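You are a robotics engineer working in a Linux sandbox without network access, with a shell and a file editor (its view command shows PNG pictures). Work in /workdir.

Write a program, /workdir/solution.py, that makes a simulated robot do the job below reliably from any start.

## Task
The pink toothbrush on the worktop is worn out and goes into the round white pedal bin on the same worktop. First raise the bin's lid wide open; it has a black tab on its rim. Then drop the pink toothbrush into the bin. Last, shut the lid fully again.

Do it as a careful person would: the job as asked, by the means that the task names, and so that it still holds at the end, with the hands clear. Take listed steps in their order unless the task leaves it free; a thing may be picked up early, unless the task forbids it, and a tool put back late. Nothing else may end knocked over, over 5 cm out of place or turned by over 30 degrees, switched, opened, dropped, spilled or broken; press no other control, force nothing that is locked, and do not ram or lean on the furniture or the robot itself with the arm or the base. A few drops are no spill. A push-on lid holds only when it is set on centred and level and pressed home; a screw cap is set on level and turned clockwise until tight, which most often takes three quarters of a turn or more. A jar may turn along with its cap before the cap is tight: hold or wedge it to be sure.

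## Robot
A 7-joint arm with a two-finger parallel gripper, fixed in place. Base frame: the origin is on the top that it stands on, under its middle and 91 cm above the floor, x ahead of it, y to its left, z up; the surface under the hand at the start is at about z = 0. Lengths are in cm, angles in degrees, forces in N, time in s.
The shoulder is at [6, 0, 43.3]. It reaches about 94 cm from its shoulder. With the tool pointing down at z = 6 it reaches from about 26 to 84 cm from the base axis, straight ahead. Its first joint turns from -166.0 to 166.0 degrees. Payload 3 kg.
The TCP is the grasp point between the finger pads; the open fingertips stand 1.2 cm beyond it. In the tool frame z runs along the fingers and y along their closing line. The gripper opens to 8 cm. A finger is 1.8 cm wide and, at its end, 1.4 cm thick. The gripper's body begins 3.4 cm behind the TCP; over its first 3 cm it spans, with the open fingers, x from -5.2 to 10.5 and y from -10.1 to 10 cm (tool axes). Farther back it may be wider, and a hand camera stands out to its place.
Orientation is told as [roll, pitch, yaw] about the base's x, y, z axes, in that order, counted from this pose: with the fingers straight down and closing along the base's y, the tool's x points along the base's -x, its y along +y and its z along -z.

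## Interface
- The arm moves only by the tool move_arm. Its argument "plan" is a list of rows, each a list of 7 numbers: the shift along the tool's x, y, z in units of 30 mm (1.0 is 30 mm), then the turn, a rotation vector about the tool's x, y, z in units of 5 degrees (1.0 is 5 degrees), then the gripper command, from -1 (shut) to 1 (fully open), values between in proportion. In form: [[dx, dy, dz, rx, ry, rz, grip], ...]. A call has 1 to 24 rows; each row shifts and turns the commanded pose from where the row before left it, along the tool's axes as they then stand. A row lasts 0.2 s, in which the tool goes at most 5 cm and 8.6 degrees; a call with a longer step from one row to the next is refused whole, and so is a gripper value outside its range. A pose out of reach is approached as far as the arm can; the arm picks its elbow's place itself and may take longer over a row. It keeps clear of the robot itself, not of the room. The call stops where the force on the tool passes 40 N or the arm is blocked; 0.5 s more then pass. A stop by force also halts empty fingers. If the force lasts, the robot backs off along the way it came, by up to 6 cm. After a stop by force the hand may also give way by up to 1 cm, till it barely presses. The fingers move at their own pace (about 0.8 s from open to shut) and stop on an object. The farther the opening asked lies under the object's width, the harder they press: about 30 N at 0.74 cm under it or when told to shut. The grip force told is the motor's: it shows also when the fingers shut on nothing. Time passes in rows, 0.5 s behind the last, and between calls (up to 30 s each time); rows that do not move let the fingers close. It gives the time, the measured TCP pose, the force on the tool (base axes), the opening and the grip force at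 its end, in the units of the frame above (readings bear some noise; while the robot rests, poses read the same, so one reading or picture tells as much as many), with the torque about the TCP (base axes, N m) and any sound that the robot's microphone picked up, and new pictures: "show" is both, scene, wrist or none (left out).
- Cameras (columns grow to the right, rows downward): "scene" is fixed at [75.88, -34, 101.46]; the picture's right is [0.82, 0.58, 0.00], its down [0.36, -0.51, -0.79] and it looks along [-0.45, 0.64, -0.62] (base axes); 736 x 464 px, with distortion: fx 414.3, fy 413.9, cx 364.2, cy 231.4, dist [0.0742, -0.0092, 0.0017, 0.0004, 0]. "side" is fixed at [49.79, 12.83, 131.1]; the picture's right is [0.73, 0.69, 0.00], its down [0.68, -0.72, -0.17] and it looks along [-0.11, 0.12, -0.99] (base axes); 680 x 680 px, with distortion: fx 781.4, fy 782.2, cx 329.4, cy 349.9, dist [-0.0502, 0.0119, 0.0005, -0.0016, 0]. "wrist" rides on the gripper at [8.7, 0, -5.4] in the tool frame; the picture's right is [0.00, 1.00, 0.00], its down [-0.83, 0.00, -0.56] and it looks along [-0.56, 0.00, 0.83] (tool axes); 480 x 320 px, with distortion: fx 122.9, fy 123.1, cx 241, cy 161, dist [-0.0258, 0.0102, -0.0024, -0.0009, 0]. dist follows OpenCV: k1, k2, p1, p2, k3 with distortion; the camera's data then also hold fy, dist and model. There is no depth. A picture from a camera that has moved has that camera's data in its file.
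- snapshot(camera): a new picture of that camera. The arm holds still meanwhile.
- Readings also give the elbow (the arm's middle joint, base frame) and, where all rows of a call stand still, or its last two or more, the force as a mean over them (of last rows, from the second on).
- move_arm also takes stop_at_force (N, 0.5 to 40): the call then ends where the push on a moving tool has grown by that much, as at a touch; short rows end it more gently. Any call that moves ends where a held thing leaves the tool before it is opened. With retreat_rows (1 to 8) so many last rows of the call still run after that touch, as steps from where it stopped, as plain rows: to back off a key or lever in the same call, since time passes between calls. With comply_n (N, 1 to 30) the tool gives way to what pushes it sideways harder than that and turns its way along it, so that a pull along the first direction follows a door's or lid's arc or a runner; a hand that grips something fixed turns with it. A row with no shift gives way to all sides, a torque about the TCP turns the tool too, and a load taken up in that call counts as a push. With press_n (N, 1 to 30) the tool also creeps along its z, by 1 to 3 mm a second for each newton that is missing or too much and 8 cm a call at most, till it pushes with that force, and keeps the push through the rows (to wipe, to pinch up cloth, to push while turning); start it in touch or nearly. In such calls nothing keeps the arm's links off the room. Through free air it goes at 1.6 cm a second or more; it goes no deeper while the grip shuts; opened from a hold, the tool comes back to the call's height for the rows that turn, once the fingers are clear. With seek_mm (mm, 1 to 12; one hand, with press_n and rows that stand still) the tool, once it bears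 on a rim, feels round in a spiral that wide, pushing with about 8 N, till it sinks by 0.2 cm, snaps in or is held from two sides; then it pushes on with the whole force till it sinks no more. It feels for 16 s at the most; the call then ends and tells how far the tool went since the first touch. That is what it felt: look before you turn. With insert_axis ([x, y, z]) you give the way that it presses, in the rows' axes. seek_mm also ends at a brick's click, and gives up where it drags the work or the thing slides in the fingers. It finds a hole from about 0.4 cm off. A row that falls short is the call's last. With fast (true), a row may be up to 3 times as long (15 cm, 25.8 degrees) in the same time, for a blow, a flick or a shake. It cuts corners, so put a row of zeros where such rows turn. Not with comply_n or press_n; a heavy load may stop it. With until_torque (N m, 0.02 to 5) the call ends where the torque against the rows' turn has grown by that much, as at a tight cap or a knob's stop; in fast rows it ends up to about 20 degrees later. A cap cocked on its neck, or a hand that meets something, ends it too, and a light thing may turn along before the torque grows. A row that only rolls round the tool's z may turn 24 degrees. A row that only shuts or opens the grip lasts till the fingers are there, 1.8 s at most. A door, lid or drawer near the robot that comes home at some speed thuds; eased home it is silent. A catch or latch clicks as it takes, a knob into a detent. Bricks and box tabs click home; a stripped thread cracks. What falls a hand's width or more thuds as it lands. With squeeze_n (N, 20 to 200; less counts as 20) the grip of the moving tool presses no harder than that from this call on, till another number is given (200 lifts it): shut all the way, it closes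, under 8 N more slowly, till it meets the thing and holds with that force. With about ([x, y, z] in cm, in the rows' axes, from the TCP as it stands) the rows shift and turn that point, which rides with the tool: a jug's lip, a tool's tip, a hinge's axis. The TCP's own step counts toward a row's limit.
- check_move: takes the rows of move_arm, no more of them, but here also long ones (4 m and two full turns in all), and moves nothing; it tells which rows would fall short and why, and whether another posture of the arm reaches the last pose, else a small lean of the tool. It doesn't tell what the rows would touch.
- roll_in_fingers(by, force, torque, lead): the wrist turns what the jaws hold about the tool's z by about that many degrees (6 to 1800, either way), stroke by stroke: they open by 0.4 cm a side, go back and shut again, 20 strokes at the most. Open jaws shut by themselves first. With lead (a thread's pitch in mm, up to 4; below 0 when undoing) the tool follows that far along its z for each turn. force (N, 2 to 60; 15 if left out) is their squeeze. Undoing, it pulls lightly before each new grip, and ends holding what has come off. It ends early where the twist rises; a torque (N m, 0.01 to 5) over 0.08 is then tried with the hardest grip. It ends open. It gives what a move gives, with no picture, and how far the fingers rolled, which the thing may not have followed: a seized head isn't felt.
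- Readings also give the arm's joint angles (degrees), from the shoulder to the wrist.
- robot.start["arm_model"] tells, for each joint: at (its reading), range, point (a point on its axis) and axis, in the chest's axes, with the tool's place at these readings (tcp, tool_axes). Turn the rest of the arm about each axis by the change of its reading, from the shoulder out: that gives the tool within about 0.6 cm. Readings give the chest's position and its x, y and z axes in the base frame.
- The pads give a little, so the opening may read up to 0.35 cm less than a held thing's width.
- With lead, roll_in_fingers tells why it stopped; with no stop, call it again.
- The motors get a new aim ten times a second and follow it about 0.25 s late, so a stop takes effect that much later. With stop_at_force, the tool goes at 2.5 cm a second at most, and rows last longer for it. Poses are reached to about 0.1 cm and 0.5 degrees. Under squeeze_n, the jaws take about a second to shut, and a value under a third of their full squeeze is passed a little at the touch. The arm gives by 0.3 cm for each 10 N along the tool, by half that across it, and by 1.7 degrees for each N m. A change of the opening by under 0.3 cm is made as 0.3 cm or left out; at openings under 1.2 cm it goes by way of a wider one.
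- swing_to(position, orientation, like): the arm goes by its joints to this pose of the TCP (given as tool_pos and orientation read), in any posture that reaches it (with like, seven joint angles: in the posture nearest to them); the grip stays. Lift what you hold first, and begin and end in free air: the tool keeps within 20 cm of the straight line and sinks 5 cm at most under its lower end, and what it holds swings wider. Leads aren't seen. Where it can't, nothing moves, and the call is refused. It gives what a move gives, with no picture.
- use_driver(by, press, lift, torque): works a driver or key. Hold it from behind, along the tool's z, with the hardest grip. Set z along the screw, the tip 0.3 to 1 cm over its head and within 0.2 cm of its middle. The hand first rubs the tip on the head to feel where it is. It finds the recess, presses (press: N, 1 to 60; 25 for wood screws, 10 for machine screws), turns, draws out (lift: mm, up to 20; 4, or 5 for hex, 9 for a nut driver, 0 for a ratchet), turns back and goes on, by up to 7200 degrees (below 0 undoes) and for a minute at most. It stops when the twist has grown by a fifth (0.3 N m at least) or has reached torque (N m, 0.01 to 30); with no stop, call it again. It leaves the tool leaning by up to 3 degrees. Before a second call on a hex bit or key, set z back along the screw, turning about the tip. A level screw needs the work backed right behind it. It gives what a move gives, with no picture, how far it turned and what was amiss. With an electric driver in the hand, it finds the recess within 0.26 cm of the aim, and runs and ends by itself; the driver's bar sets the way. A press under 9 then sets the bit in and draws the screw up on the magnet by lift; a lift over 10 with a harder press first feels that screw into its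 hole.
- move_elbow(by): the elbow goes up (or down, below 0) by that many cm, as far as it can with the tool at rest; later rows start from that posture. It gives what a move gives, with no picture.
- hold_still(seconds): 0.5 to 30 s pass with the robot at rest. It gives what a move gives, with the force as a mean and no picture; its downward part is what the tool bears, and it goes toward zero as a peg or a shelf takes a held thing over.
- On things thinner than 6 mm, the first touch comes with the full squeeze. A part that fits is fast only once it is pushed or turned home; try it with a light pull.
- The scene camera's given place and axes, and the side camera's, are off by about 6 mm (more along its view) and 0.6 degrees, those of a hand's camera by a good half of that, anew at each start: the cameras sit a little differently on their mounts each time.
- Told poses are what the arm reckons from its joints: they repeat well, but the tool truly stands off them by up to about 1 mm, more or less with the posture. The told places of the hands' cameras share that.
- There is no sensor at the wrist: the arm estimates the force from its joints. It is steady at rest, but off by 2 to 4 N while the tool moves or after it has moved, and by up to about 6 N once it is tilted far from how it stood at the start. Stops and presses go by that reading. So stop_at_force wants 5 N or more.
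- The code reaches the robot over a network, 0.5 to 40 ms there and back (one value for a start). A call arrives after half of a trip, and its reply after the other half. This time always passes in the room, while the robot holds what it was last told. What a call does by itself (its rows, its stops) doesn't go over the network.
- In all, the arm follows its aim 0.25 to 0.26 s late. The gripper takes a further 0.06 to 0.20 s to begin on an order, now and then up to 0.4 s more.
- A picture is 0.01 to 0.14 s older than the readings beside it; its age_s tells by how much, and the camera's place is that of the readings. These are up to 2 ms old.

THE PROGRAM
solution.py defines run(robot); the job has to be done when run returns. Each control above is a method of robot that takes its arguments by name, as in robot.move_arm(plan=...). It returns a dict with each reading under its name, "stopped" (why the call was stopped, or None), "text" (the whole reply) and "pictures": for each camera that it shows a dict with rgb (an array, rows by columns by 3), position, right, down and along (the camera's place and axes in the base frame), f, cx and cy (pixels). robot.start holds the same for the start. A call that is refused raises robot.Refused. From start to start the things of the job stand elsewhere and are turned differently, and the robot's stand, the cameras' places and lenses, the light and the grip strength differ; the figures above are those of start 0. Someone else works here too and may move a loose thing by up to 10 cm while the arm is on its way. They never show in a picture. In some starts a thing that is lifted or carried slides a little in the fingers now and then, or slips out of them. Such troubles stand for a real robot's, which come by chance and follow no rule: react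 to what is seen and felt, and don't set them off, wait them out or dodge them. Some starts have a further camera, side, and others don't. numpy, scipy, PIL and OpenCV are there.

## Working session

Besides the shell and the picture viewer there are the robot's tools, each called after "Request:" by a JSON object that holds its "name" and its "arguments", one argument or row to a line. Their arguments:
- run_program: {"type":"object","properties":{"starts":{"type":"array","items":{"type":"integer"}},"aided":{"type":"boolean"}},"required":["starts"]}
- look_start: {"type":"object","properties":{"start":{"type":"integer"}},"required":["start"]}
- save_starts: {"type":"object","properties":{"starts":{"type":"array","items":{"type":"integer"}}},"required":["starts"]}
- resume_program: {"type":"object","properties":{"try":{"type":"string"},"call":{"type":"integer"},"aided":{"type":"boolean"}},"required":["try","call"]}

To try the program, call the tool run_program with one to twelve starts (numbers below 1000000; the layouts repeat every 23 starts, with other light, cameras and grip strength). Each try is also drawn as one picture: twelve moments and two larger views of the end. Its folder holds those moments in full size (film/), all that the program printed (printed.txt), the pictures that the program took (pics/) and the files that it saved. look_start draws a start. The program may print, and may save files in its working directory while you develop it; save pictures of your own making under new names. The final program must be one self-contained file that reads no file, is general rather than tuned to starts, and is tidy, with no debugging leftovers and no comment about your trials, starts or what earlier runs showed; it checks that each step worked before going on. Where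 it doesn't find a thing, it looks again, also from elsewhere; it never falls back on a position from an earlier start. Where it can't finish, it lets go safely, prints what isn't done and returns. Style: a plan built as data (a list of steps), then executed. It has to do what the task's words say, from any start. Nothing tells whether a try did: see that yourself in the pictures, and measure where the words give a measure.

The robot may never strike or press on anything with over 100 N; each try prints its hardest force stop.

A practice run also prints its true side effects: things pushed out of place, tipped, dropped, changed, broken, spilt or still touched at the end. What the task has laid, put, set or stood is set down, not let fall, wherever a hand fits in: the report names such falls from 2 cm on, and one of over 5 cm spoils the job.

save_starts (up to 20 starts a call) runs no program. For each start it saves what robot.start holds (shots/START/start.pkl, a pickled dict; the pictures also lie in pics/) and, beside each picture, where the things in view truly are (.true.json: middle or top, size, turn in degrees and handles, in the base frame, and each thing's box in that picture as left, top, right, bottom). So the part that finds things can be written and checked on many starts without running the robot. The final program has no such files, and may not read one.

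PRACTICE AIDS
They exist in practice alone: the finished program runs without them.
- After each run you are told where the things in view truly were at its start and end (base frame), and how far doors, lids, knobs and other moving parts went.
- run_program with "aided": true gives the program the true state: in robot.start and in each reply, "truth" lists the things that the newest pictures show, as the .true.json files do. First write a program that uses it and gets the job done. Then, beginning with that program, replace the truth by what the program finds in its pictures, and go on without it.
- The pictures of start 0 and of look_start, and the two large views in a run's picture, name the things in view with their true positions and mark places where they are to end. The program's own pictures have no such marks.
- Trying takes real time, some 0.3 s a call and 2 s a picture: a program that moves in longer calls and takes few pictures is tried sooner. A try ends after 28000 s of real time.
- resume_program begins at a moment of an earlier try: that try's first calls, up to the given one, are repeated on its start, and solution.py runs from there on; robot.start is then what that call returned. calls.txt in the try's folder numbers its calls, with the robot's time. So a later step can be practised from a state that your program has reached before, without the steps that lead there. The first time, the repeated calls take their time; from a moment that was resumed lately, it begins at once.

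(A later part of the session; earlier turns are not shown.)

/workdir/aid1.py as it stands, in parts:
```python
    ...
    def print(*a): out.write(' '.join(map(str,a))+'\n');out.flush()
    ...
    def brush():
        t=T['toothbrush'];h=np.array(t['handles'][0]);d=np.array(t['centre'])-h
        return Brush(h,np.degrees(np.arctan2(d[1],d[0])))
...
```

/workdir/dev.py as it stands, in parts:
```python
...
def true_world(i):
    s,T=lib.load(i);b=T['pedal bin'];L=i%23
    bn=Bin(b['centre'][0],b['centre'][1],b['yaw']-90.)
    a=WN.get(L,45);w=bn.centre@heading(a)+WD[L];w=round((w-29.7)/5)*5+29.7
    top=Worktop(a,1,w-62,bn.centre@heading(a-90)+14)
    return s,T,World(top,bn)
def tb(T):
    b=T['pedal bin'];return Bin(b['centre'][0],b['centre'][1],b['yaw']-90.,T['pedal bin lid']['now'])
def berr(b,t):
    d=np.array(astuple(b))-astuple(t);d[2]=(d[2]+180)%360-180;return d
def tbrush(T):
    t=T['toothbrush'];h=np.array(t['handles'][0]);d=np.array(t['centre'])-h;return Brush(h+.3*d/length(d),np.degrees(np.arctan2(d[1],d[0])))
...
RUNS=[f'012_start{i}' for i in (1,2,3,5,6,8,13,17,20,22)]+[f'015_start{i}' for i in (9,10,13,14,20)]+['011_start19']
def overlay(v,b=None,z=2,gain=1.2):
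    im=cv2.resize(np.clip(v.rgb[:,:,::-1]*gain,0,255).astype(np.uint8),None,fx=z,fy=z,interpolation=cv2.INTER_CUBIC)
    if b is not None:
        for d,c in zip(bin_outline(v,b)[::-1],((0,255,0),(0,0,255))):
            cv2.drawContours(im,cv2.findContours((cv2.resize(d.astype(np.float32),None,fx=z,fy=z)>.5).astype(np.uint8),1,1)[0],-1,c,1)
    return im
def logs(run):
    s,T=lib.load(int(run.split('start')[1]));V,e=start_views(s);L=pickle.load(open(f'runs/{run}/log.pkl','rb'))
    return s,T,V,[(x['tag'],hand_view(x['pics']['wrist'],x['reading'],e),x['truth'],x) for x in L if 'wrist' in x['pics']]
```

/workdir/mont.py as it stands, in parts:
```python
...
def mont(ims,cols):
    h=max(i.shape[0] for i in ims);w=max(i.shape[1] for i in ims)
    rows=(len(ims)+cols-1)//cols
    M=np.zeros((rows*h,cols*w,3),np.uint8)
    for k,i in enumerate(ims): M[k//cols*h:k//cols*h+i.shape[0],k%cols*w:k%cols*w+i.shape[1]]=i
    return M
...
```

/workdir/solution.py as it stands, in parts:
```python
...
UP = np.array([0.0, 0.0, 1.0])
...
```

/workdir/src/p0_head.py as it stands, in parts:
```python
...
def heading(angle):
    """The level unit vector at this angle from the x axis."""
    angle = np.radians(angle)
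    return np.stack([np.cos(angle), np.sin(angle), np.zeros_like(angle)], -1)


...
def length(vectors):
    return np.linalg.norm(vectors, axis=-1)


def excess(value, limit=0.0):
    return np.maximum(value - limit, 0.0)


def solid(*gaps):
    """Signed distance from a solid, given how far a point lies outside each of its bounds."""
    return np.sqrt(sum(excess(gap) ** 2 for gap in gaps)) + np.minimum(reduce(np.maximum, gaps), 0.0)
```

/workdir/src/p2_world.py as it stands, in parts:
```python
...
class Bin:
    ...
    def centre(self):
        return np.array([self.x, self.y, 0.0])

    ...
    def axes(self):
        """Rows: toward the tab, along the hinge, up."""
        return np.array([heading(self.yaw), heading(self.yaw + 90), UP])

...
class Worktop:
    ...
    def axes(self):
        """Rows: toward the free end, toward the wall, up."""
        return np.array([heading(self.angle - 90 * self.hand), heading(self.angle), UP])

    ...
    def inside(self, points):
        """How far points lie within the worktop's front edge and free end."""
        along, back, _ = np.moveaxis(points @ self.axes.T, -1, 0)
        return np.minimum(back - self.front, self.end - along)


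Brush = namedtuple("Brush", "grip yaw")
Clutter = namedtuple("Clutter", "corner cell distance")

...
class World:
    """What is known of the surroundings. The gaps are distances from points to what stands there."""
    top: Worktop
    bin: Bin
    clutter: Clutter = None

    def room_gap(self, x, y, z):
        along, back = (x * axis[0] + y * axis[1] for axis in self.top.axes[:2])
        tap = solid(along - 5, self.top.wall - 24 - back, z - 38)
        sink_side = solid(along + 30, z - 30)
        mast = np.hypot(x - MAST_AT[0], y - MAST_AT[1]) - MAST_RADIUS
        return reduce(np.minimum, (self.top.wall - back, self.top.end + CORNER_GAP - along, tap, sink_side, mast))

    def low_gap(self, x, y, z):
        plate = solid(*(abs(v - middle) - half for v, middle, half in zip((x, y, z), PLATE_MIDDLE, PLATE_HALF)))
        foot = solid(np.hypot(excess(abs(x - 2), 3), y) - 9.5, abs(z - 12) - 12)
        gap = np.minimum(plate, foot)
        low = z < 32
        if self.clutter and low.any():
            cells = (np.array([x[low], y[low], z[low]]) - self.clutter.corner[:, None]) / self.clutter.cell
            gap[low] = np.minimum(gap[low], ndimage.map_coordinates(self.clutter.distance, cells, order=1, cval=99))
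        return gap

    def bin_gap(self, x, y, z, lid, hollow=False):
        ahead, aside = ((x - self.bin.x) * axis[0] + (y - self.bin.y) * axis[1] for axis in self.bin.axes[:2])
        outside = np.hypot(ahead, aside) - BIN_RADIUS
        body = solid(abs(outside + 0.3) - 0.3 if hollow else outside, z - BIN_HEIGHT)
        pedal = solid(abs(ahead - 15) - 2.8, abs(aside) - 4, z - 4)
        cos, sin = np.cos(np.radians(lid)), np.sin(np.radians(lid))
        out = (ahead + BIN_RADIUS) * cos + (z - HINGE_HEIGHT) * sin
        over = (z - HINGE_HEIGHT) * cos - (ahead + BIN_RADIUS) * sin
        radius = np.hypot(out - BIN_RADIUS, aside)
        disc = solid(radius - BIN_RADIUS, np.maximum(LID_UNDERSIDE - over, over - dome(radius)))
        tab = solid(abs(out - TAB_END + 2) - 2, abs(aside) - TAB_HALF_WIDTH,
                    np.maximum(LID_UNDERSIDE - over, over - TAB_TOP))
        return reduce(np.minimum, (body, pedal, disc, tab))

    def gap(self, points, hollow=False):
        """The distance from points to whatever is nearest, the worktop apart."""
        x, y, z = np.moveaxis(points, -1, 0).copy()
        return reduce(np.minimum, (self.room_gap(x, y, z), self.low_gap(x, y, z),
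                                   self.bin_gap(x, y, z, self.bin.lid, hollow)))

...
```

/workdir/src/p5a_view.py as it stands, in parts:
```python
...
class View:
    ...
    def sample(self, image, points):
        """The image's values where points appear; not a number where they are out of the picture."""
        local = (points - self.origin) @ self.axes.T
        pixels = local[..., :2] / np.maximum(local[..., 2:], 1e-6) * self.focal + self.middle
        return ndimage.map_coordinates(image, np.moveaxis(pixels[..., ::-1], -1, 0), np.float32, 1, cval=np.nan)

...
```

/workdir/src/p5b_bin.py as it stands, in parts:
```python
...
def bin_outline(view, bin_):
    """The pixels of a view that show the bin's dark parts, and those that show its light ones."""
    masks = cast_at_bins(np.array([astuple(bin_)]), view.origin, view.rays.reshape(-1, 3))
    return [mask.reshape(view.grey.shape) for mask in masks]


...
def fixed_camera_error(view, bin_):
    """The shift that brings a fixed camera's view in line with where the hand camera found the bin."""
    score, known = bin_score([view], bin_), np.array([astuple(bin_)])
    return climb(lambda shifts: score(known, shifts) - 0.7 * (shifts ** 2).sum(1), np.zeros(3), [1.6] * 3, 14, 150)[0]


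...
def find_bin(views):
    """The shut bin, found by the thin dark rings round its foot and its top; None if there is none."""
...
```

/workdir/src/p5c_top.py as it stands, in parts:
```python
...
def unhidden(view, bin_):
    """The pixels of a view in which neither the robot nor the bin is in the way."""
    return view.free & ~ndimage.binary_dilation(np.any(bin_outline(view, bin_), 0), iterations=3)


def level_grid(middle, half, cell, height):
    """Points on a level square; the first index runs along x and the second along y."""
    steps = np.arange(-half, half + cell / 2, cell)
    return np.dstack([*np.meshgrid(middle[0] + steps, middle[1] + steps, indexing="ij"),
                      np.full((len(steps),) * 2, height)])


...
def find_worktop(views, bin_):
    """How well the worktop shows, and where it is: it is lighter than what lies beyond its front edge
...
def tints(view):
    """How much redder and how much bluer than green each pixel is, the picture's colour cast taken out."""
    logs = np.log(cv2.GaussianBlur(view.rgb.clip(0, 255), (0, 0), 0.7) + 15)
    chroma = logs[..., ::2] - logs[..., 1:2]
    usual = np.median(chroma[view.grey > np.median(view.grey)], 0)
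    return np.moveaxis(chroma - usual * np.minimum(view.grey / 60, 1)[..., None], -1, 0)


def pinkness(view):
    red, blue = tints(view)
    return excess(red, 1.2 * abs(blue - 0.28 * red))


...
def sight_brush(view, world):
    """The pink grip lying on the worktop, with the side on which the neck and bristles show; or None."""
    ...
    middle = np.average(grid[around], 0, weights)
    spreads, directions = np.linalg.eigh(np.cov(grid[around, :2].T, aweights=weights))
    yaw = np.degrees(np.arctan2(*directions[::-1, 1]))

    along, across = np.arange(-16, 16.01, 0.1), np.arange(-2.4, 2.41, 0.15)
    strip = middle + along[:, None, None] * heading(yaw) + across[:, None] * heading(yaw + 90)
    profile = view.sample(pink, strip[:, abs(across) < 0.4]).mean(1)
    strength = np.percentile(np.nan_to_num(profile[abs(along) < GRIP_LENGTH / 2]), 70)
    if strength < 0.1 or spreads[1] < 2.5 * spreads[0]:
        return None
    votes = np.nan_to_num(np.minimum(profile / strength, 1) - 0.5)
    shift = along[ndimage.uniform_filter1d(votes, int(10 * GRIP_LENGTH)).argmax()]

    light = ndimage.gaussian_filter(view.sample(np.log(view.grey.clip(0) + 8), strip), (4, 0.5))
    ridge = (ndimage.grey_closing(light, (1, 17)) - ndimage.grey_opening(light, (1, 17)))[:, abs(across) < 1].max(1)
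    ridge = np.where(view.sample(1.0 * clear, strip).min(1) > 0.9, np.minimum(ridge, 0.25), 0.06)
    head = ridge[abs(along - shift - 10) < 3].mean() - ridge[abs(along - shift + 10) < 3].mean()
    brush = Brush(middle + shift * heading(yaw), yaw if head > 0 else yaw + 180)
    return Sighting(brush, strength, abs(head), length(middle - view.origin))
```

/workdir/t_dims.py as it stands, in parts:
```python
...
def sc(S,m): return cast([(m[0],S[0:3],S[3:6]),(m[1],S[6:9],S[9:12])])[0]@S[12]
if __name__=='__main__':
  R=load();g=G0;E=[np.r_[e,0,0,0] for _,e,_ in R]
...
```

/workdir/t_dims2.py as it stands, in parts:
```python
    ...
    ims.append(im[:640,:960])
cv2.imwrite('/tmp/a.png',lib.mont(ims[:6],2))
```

```bash
cd /workdir; python - <<'E'
p='/workdir/src/p5c_top.py';s=open(p).read()
s=s.replace('''ndimage.gaussian_filter(view.sample(np.log(view.grey.clip(0) + 8), strip), (4, 0.5))''','''ndimage.gaussian_filter(np.log(np.nan_to_num(view.sample(view.grey, strip)) + 8), (4, 0.5))''')
s=s.replace('''    ridge = np.where(view.sample(1.0 * clear, strip).min(1) > 0.9, np.minimum(ridge, 0.25), 0.06)
''','''    shown = ndimage.binary_erosion(view.sample(1.0 * clear, strip).min(1) > 0.9, iterations=6)
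    ridge = np.where(shown, np.minimum(ridge, 0.25), 0.05)
''')
s=s.replace("strength < 0.1 or","strength < 0.08 or")
s+='''

def lies_in_bin(view, bin_):
    """Whether a view from above shows a pink streak on the bin's dark floor."""
    floor = level_grid(bin_.centre, 12, 0.4, 3.2)
    floor_pink = np.nan_to_num(view.sample(pinkness(view) * bin_outline(view, bin_)[0] * view.free, floor))
    streak = ndimage.gaussian_filter(floor_pink, 1.2) - ndimage.median_filter(floor_pink, 13)
    return np.sort(streak[length(floor - bin_.centre) < 12])[-15]
'''
open(p,'w').write(s)
p='/workdir/src/p5a_view.py';s=open(p).read()
open(p,'w').write(s)
E
sed -i 's/view.rgb.clip(0, 255)/view.rgb/' src/p5c_top.py
cat > /tmp/c.py <<'E'
import sys;sys.path.insert(0,'/workdir')
from dev import *
for run in RUNS:
    s,T,V,L=logs(run);w=true_world(int(run.split('start')[1]))[2];out=run
    for tag,v,T,x in L:
        w.bin=tb(T);inb=T['toothbrush']['centre'][2]>2 and length(np.array(T['toothbrush']['centre'][:2])-w.bin.centre[:2])<12
        if tag in('opened','inside','preclose','predrop'): out+=f' {tag[:4]}{"+" if inb else "-"}{lies_in_bin(v,w.bin):.3f}'
        if tag in('inside','preclose','closed','opened','preopen','bin'):
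            g=sight_brush(v,w)
            if g and length(g.brush.grip-tbrush(T).grip)>2: out+=f' [FALSE {tag} {g.pink:.2f} {g.brush.grip-tbrush(T).grip}]'
    print(out)
E
python t_brush.py 0 & python /tmp/c.py > /tmp/o2; wait; cat /tmp/o2
```

```text
012_start3prepick2wrist [ 0.69 -0.06  0.03] FLIP pink 0.31 head 0.000 d 22
012_start3prepick2wrist [ 0.08 -0.11 -1.55] FLIP pink 0.31 head 0.000 d 12
012_start20prepick2wrist [ 0.24 -0.16 -1.07] FLIP pink 0.33 head 0.070 d 14
012_start22prepick2wrist [ 0.37  0.18 -1.33] FLIP pink 0.22 head 0.045 d 16
015_start10slippedwrist [  1.2    2.19 -17.88] FLIP pink 0.20 head 0.000 d 60
[ 0.05 -0.03 -0.09  0.31  0.12  0.04] [0.35 0.3  1.55 0.34 0.21 0.04] [0.01 0.   0.02 0.18 0.   0.04]
62wrist missed vis 0.8
79wrist missed vis 1.0
98wrist [ 0.16 -0.16 -8.38]  pink 0.12 head 0.038 d 94
wrist 90 [-0.02  0.   -0.47  0.2   0.09  0.04] [0.61 0.64 1.85 0.25 0.16 0.04] [0.01 0.   0.02 0.09 0.01 0.04]
012_start1 open-0.000
012_start2 open-0.000 pred+0.024 insi+0.150 prec+0.118
012_start3 open-0.000 pred+0.032 insi+0.147 prec+0.116
012_start5 open-0.019 pred+0.132 insi+0.144 prec+0.027
012_start6 open-0.000 pred+0.027 insi+0.132
012_start8 open-0.027 pred+0.037 insi+0.139 prec+0.171
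012_start13 open-0.000
012_start17 open-0.000
012_start20 open-0.000
012_start22 open-0.000 pred+0.022 insi+0.143 prec+0.000
015_start9 open-0.000 pred+0.068 insi+0.124 prec+0.149
015_start10 open-0.016
015_start13 open-0.000 pred+0.031 insi+0.148 prec+0.109
015_start14 open-0.051 pred+0.048 insi+0.118 prec+0.000
015_start20 open-0.000 pred+0.027 insi+0.155 prec+0.133
011_start19 open-0.000 pred-0.025 insi-0.037 prec-0.038
```

```bash
cd /workdir; python - <<'E'
p='/workdir/src/p5c_top.py';s=open(p).read()
s=s.replace('''< 12])[-15]
''','''< 12])[-15] > 0.08


def find_clutter(views, world):
    """How far each place is from the coloured things on the worktop, carved out of what no view shows empty.

    A tall one is taken to carry a white pump, which its colour doesn't give away.
    """
    places = level_grid(world.bin.centre / 2, 50, 1.0, 0.0)[:, :, None] + (np.arange(33)[:, None] + 0.5) * UP
    low = places[:, :, :14]
    seen, empty = np.zeros((2, *low.shape[:3]), int)
    for view in views:
        red, blue = tints(view)
        coloured = (blue - 0.28 * red < -0.17) & (view.grey > 25)
        away = ndimage.distance_transform_edt(~coloured) / view.focal.mean()
        miss = view.sample(np.where(unhidden(view, world.bin) | coloured, away, np.nan), low) * length(low - view.origin)
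        seen, empty = seen + (miss < 0.6), empty + (miss > np.where(low[..., 2] < 3, 0.6, 1.2))
    filled = (seen > 0) & (empty == 0) & (world.top.inside(low) > -2) & (low @ world.top.axes[1] < world.top.wall)
    heights = (filled * np.arange(1, 15)).max(2) * filled[..., :3].any(2)
    heights = ndimage.grey_opening(heights, 2)
    pump = ndimage.distance_transform_edt(heights < 8) < 3.5 if (heights >= 8).any() else np.zeros_like(heights, bool)
    taken = (places[..., 2] < heights[..., None]) | (pump[..., None] & (places[..., 2] < 18))
    return Clutter(places[0, 0, 0], ndimage.distance_transform_edt(~taken) - 0.5) if taken.any() else None
''')
open(p,'w').write(s)
p='/workdir/src/p2_world.py';s=open(p).read()
s=s.replace('"corner cell distance"','"corner distance"').replace('''(np.array([x[low], y[low], z[low]]) - self.clutter.corner[:, None]) / self.clutter.cell''','''np.array([x[low], y[low], np.maximum(z[low], 0.5)]) - self.clutter.corner[:, None]''')
open(p,'w').write(s)
E
cat > t_clut.py <<'E'
from dev import *
ims=[]
for run in RUNS[:10]+['015_start9','015_start10','015_start14','011_start19']:
    s,T,V,L=logs(run);sv=L[0][1];hv=[V[0],sv];b=find_bin(hv);V[1].origin+=fixed_camera_error(V[1],b);sc,top=find_worktop(V+[sv],b)
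    w=World(top,b);tw=true_world(int(run.split('start')[1]))[2];t=time.time();c=find_clutter(V+[sv],w);t=time.time()-t
    print(run,berr(b,tw.bin),'%.2f %.2f %.0f %.2f'%(top.angle-tw.top.angle,top.wall-b.centre@top.axes[1]-tw.top.wall+tw.bin.centre@tw.top.axes[1],sc,t))
    g=level_grid(b.centre/2,50,.2,1.5);im=np.nan_to_num(np.dstack([sv.sample(sv.rgb[...,k],g) for k in(2,1,0)])).astype(np.uint8)
    H=(c.distance<0).sum(2);Hb=cv2.resize(H.astype(np.uint8),(505,505),interpolation=0)[2:-2,2:-2]
    for lv,col in((1,(255,0,0)),(5,(0,255,255)),(12,(0,0,255))): cv2.drawContours(im,cv2.findContours((Hb>=lv).astype(np.uint8),1,1)[0],-1,col,1)
    lab,n=ndimage.label(H)
    for k in range(1,n+1):
        y,x=ndimage.center_of_mass(lab==k);cv2.putText(im,str(H[lab==k].max()),(int(x*5)+20,int(y*5)),0,.5,(0,0,255),1)
    cv2.putText(im,run,(15,490),0,.6,(0,0,255),2);ims.append(im[20:,10:490])
cv2.imwrite('/tmp/a.png',lib.mont(ims,4))
E
python t_clut.py
```

```text
012_start1 [-0.1 -0.2 -0.6  0. ] 0.00 0.00 120 0.13
012_start2 [ 0.3 -0.1 -2.3  0. ] -0.50 0.36 122 0.12
012_start3 [ 0. -0. -1.  0.] -0.25 0.33 172 0.13
012_start5 [-0.1  0.  -0.3  0. ] 0.25 0.01 128 0.12
012_start6 [-0.3 -0.2  0.5  0. ] -0.25 -0.23 181 0.13
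012_start8 [-0.   0.1  0.5  0. ] 0.00 0.34 74 0.13
012_start13 [-0.4 -0.3 -0.9  0. ] 0.25 0.03 160 0.12
012_start17 [-0.3 -0.3  0.6  0. ] -0.25 -0.01 161 0.13
012_start20 [-0.  -0.2 -0.2  0. ] -0.25 0.35 78 0.13
012_start22 [-0.1 -0.   1.2  0. ] 0.00 0.18 117 0.13
015_start9 [ 0.1 -0.4 -0.9  0. ] 0.25 0.23 144 0.13
015_start10 [-0.4  0.3  0.4  0. ] 0.00 -0.15 148 0.13
015_start14 [-0.3  0.1  0.1  0. ] 1.50 -0.07 152 0.13
011_start19 [-0.1 -0.2  0.8  0. ] 0.25 0.25 141 0.14
```

View /tmp/a.png

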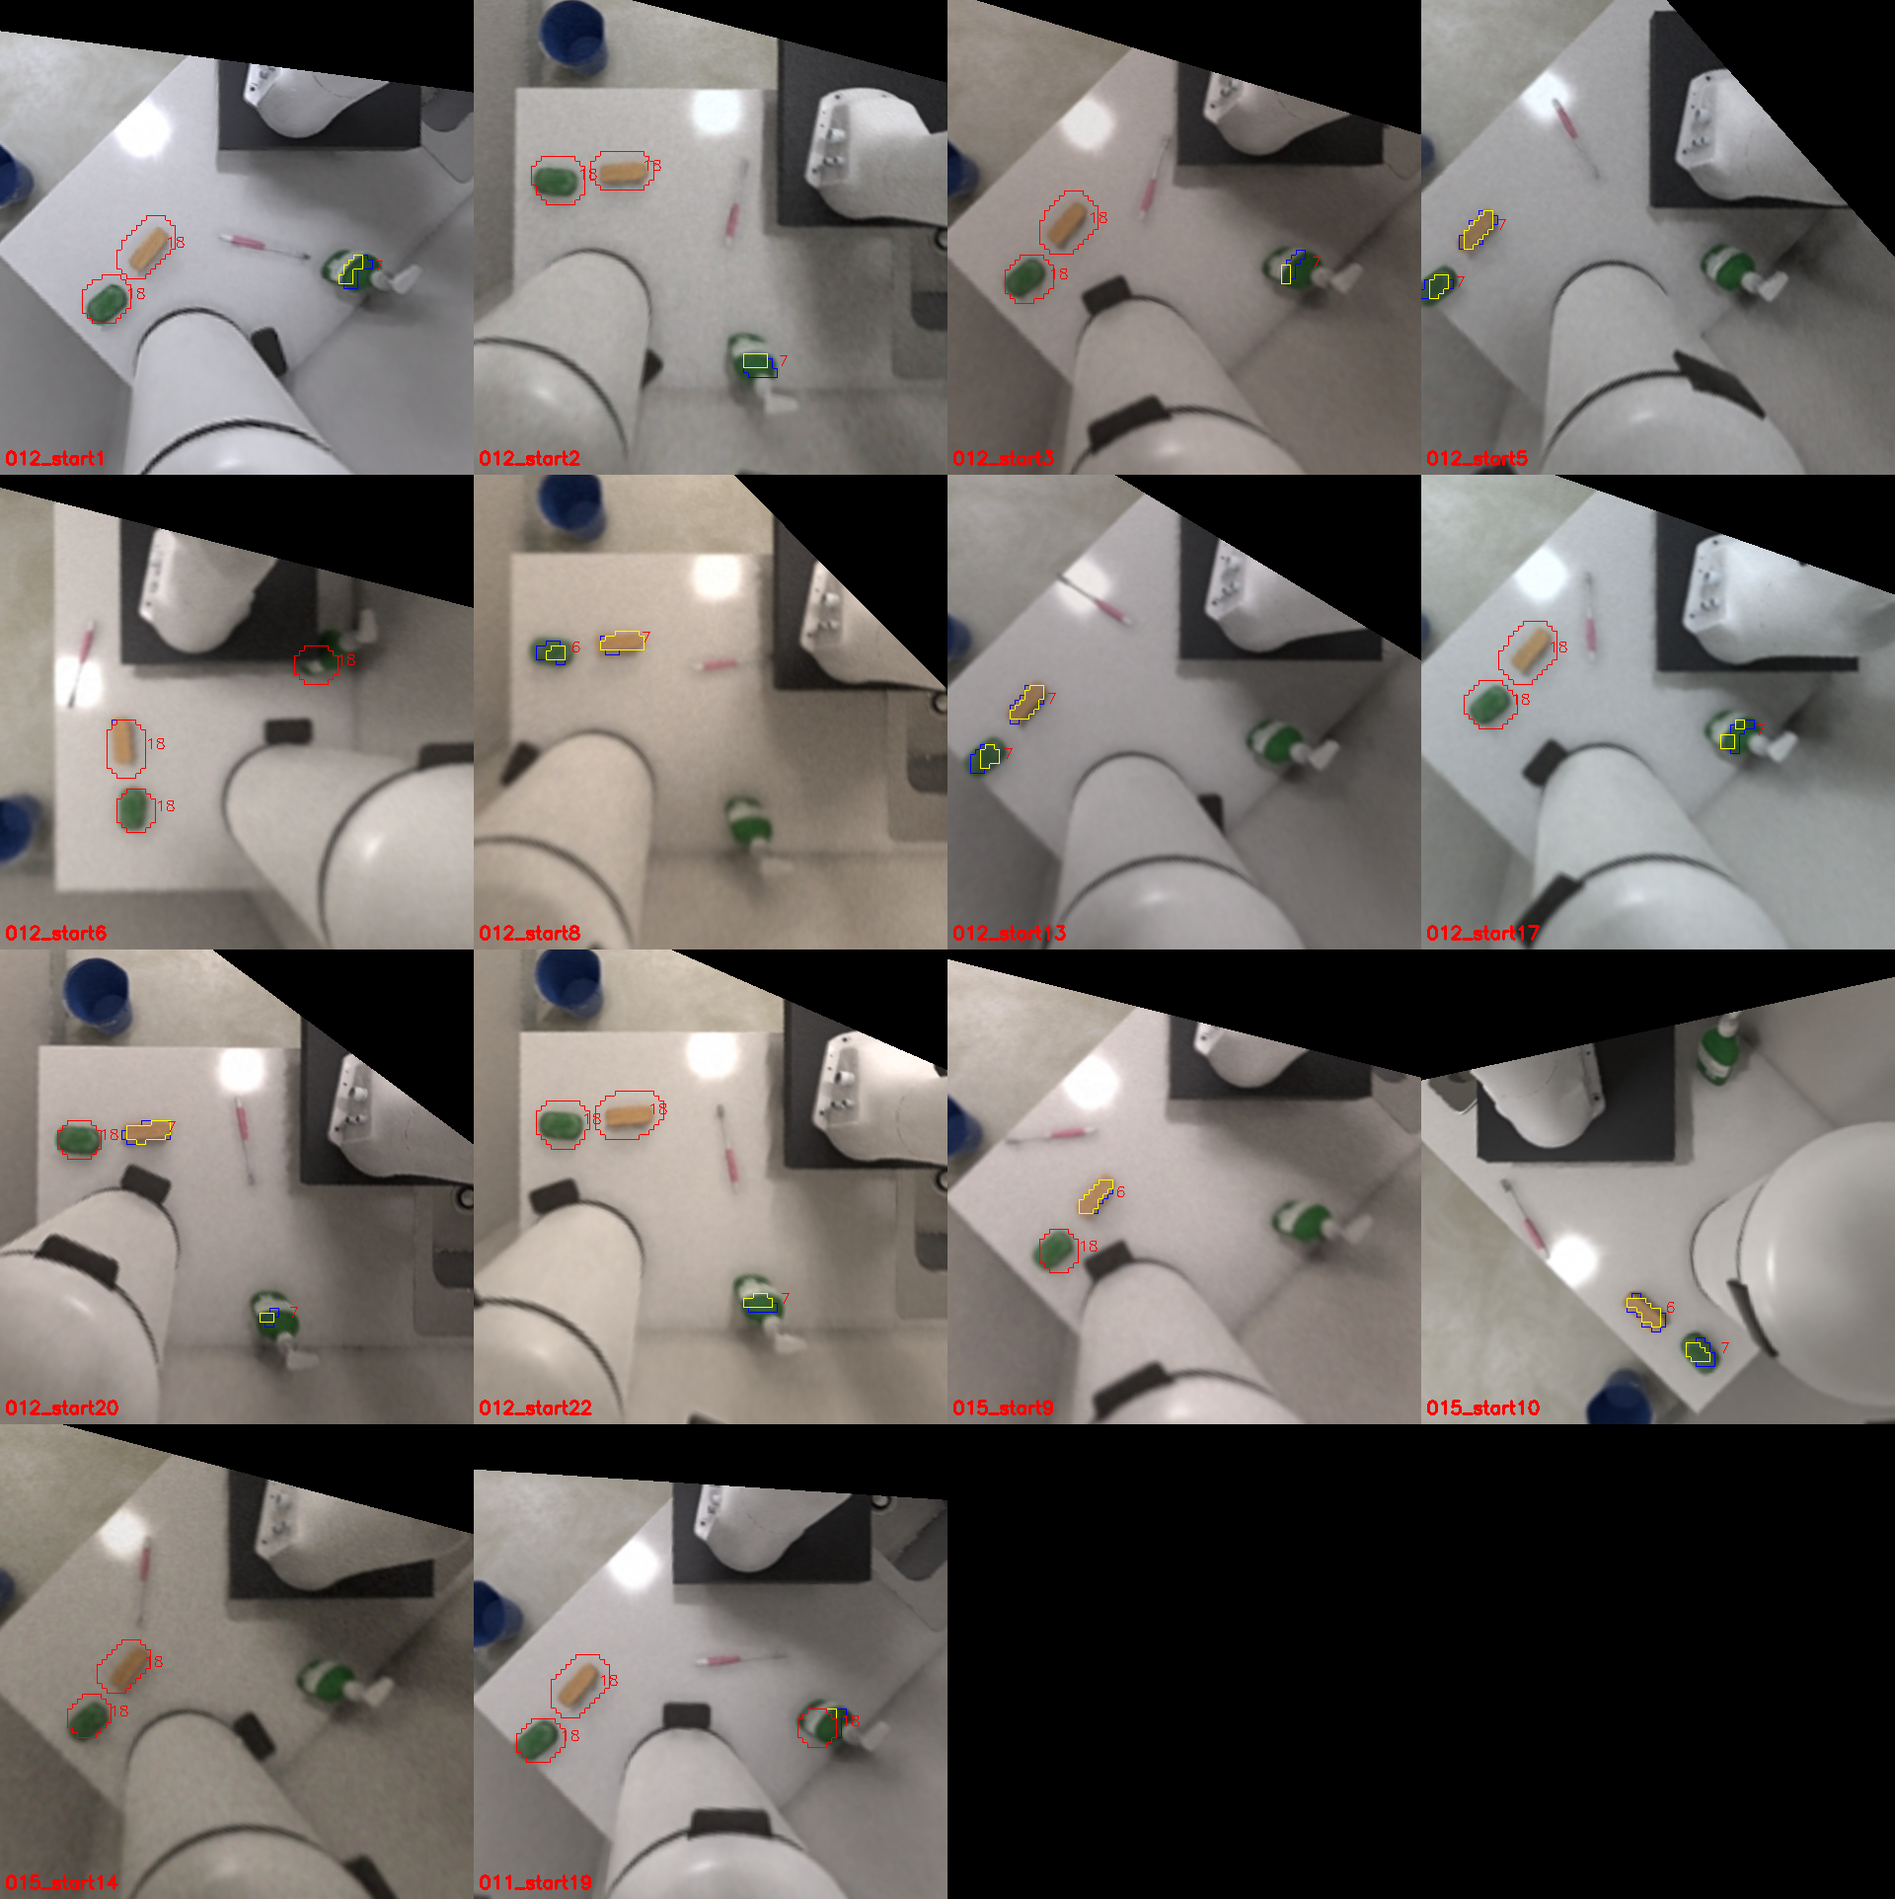

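```bash
cd /workdir; python - <<'E'
p='/workdir/src/p5c_top.py';s=open(p).read()
a=s.index('def find_clutter')
s=s[:a]+'''def colour_patches(view):
    """The pixels that show something green, and those that show something orange."""
    red, blue = tints(view)
    coloured = (blue - 0.28 * red < -0.15) & (view.grey > 15)
    return coloured & (red <= 0), coloured & (red > 0)


def patch_as_thing(view, patch, votes):
    """A colour patch as a low or a tall thing, by the height at which the other views agree with it best.

    A tall one is taken to carry a pump on top, which its colour doesn't show.
    """
    rays, heights = view.rays[patch], np.arange(1.0, 11.0, 0.5)
    points = view.origin + rays * ((heights[:, None] - view.origin[2]) / np.minimum(rays[:, 2], -0.01))[..., None]
    agreement = sum(np.nan_to_num(other.sample(vote, points)).mean(1) for other, vote in votes if other is not view)
    best = (agreement + 0.01 * heights).argmax()
    middle, sides, yaw = cv2.minAreaRect(points[best, :, :2].astype(np.float32))
    if not 3 < max(sides) < 20 or np.max(agreement) < -0.3:
        return None
    if heights[best] > 4:
        return Thing(np.r_[middle, 0], 0.0, 0.0, 4.6, 18.0)
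    return Thing(np.r_[middle, 0], yaw + 90 * np.argmax(sides), np.ptp(sides) / 2, min(sides) / 2 + 0.3, 3.8)


def find_clutter(views, world):
    """The other things on the worktop, each as the first of the views shows it."""
    things, clear = [], [unhidden(view, world.bin) for view in views]
    for masks in zip(*map(colour_patches, views)):
        votes = [(view, np.where(mask, 1.0, -0.5 * shown)) for view, mask, shown in zip(views, masks, clear)]
        for view, mask in zip(views, masks):
            labels, count = ndimage.label(ndimage.maximum_filter(mask, int(view.focal[0] / 22)))
            patches = [mask & (labels == label) for label in range(1, count + 1)]
            for thing in (patch_as_thing(view, patch, votes) for patch in patches if patch.sum() > 15):
                if (thing and world.top.inside(thing.middle) > -1
                        and thing.middle @ world.top.axes[1] < world.top.wall
                        and all(length(thing.middle - known.middle) > 7 for known in things)):
                    things.append(thing)
    return things
'''
open(p,'w').write(s)
p='/workdir/src/p2_world.py';s=open(p).read()
s=s.replace('''Clutter = namedtuple("Clutter", "corner distance")''','''# Something that stands on the worktop: all within `radius` of a short line, up to its height.
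Thing = namedtuple("Thing", "middle yaw half_length radius height")''')
s=s.replace("    clutter: Clutter = None","    clutter: list = ()")
a=s.index("        gap = np.minimum(plate, foot)");b=s.index("    def bin_gap")
s=s[:a]+'''        gap, low = np.minimum(plate, foot), z < 32
        for thing in self.clutter:
            ahead, aside = ((x[low] - thing.middle[0]) * axis[0] + (y[low] - thing.middle[1]) * axis[1]
                            for axis in heading([thing.yaw, thing.yaw + 90]))
            outside = np.hypot(excess(abs(ahead), thing.half_length), aside) - thing.radius
            gap[low] = np.minimum(gap[low], solid(outside, z[low] - thing.height))
        return gap

'''+s[b:]
s=s.replace("abs(aside) - 4, z - 4","abs(aside) - 4.7, z - 4")
open(p,'w').write(s)
E
cat > t_clut.py <<'E'
from dev import *
ims=[]
def drawthings(im,v,C,z):
    for t in C:
        a=np.arange(0,360,15.);o=t.middle+t.radius*heading(a+t.yaw)+t.half_length*np.sign(np.cos(np.radians(a+1)))[:,None]*heading(t.yaw)
        for h in (0,t.height):
            l=(o+h*UP-v.origin)@v.axes.T;cv2.polylines(im,[((l[:,:2]/l[:,2:]*v.focal+v.middle)*z).astype(np.int32)],True,(0,0,255) if t.height>5 else (255,0,0),1)
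if __name__=='__main__':
  for run in RUNS[:10]+['015_start9','015_start10','015_start14','011_start19']:
    s,T,V,L=logs(run);sv=L[0][1];w=true_world(int(run.split('start')[1]))[2];b=w.bin;V[1].origin+=fixed_camera_error(V[1],b)
    t=time.time();C=find_clutter([sv]+V,w);t=time.time()-t
    print(run,'%.2f'%t,[np.r_[c.middle@w.top.axes[0],c.middle@w.top.axes[1]-w.top.wall,c[2:]].round(1).tolist() for c in C])
    im=overlay(V[1],None,1,1);drawthings(im,V[1],C,1);cv2.putText(im,run,(155,450),0,.6,(0,0,255),2);ims.append(im[120:,140:620])
  cv2.imwrite('/tmp/a.png',lib.mont(ims,4))
E
python t_clut.py
```

```text
012_start1 0.07 [[17.8, -10.3, 0.0, 4.6, 18.0], [55.7, -37.8, 1.4, 2.4, 3.8], [42.1, -39.5, 2.7, 2.1, 3.8]]
012_start2 0.08 [[55.4, -42.0, 1.3, 2.5, 3.8], [17.7, -9.2, 0.0, 4.6, 18.0], [42.2, -43.8, 2.8, 2.2, 3.8], [-60.8, -47.9, 0.0, 4.6, 18.0]]
012_start3 0.08 [[17.8, -9.9, 0.0, 4.6, 18.0], [55.1, -43.2, 1.2, 2.4, 3.8], [-62.4, -47.4, 0.0, 4.6, 18.0], [41.8, -45.1, 2.7, 2.1, 3.8]]
012_start5 0.08 [[16.9, -9.7, 0.0, 4.6, 18.0], [-64.2, -51.5, 0.0, 4.6, 18.0], [46.8, -47.8, 2.7, 2.1, 3.8]]
012_start6 0.08 [[11.9, -9.8, 0.0, 4.6, 18.0], [42.5, -46.2, 0.9, 2.1, 3.8], [-68.2, -47.6, 0.0, 4.6, 18.0], [28.6, -48.0, 2.7, 2.0, 3.8]]
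012_start8 0.09 [[17.4, -9.4, 0.0, 4.6, 18.0], [55.5, -41.6, 1.3, 2.2, 3.8], [-63.5, -55.6, 0.0, 4.6, 18.0], [42.2, -43.4, 2.7, 2.1, 3.8]]
012_start13 0.08 [[17.6, -10.5, 0.0, 4.6, 18.0], [59.9, -46.5, 1.1, 2.1, 3.8], [-72.1, -49.6, 0.0, 4.6, 18.0], [45.9, -48.3, 2.7, 2.0, 3.8]]
012_start17 0.10 [[17.4, -10.6, 0.0, 4.6, 18.0], [47.1, -46.2, 0.9, 2.4, 3.8], [-63.1, -48.9, 0.0, 4.6, 18.0], [33.4, -48.2, 2.7, 2.1, 3.8]]
012_start20 0.09 [[55.8, -42.4, 1.4, 2.6, 3.8], [18.4, -9.1, 0.0, 4.6, 18.0], [42.3, -44.2, 2.9, 2.0, 3.8], [-54.5, -50.9, 0.0, 4.6, 18.0]]
012_start22 0.08 [[55.8, -42.6, 1.4, 2.6, 3.8], [19.3, -11.0, 0.0, 4.6, 18.0], [-64.7, -49.5, 0.0, 4.6, 18.0], [42.4, -44.4, 2.8, 2.2, 3.8], [-78.2, -58.0, 0.0, 4.6, 18.0]]
015_start9 0.07 [[17.6, -9.5, 0.0, 4.6, 18.0], [56.3, -38.3, 1.3, 2.4, 3.8], [-67.2, -54.0, 0.0, 4.6, 18.0], [42.2, -40.0, 2.7, 2.1, 3.8]]
015_start10 0.07 [[17.0, -9.0, 0.0, 4.6, 18.0], [56.1, -51.8, 1.3, 2.4, 3.8], [42.1, -53.8, 2.9, 2.1, 3.8], [-52.9, -62.1, 0.0, 4.6, 18.0]]
015_start14 0.08 [[17.8, -11.1, 0.0, 4.6, 18.0], [55.1, -35.9, 1.1, 2.4, 3.8], [-66.7, -53.4, 0.0, 4.6, 18.0], [42.0, -37.5, 2.7, 2.2, 3.8]]
011_start19 0.08 [[17.4, -9.9, 0.0, 4.6, 18.0], [60.8, -46.3, 1.5, 2.6, 3.8], [46.7, -48.2, 2.8, 2.1, 3.8], [-77.7, -40.2, 0.0, 4.6, 18.0]]
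```

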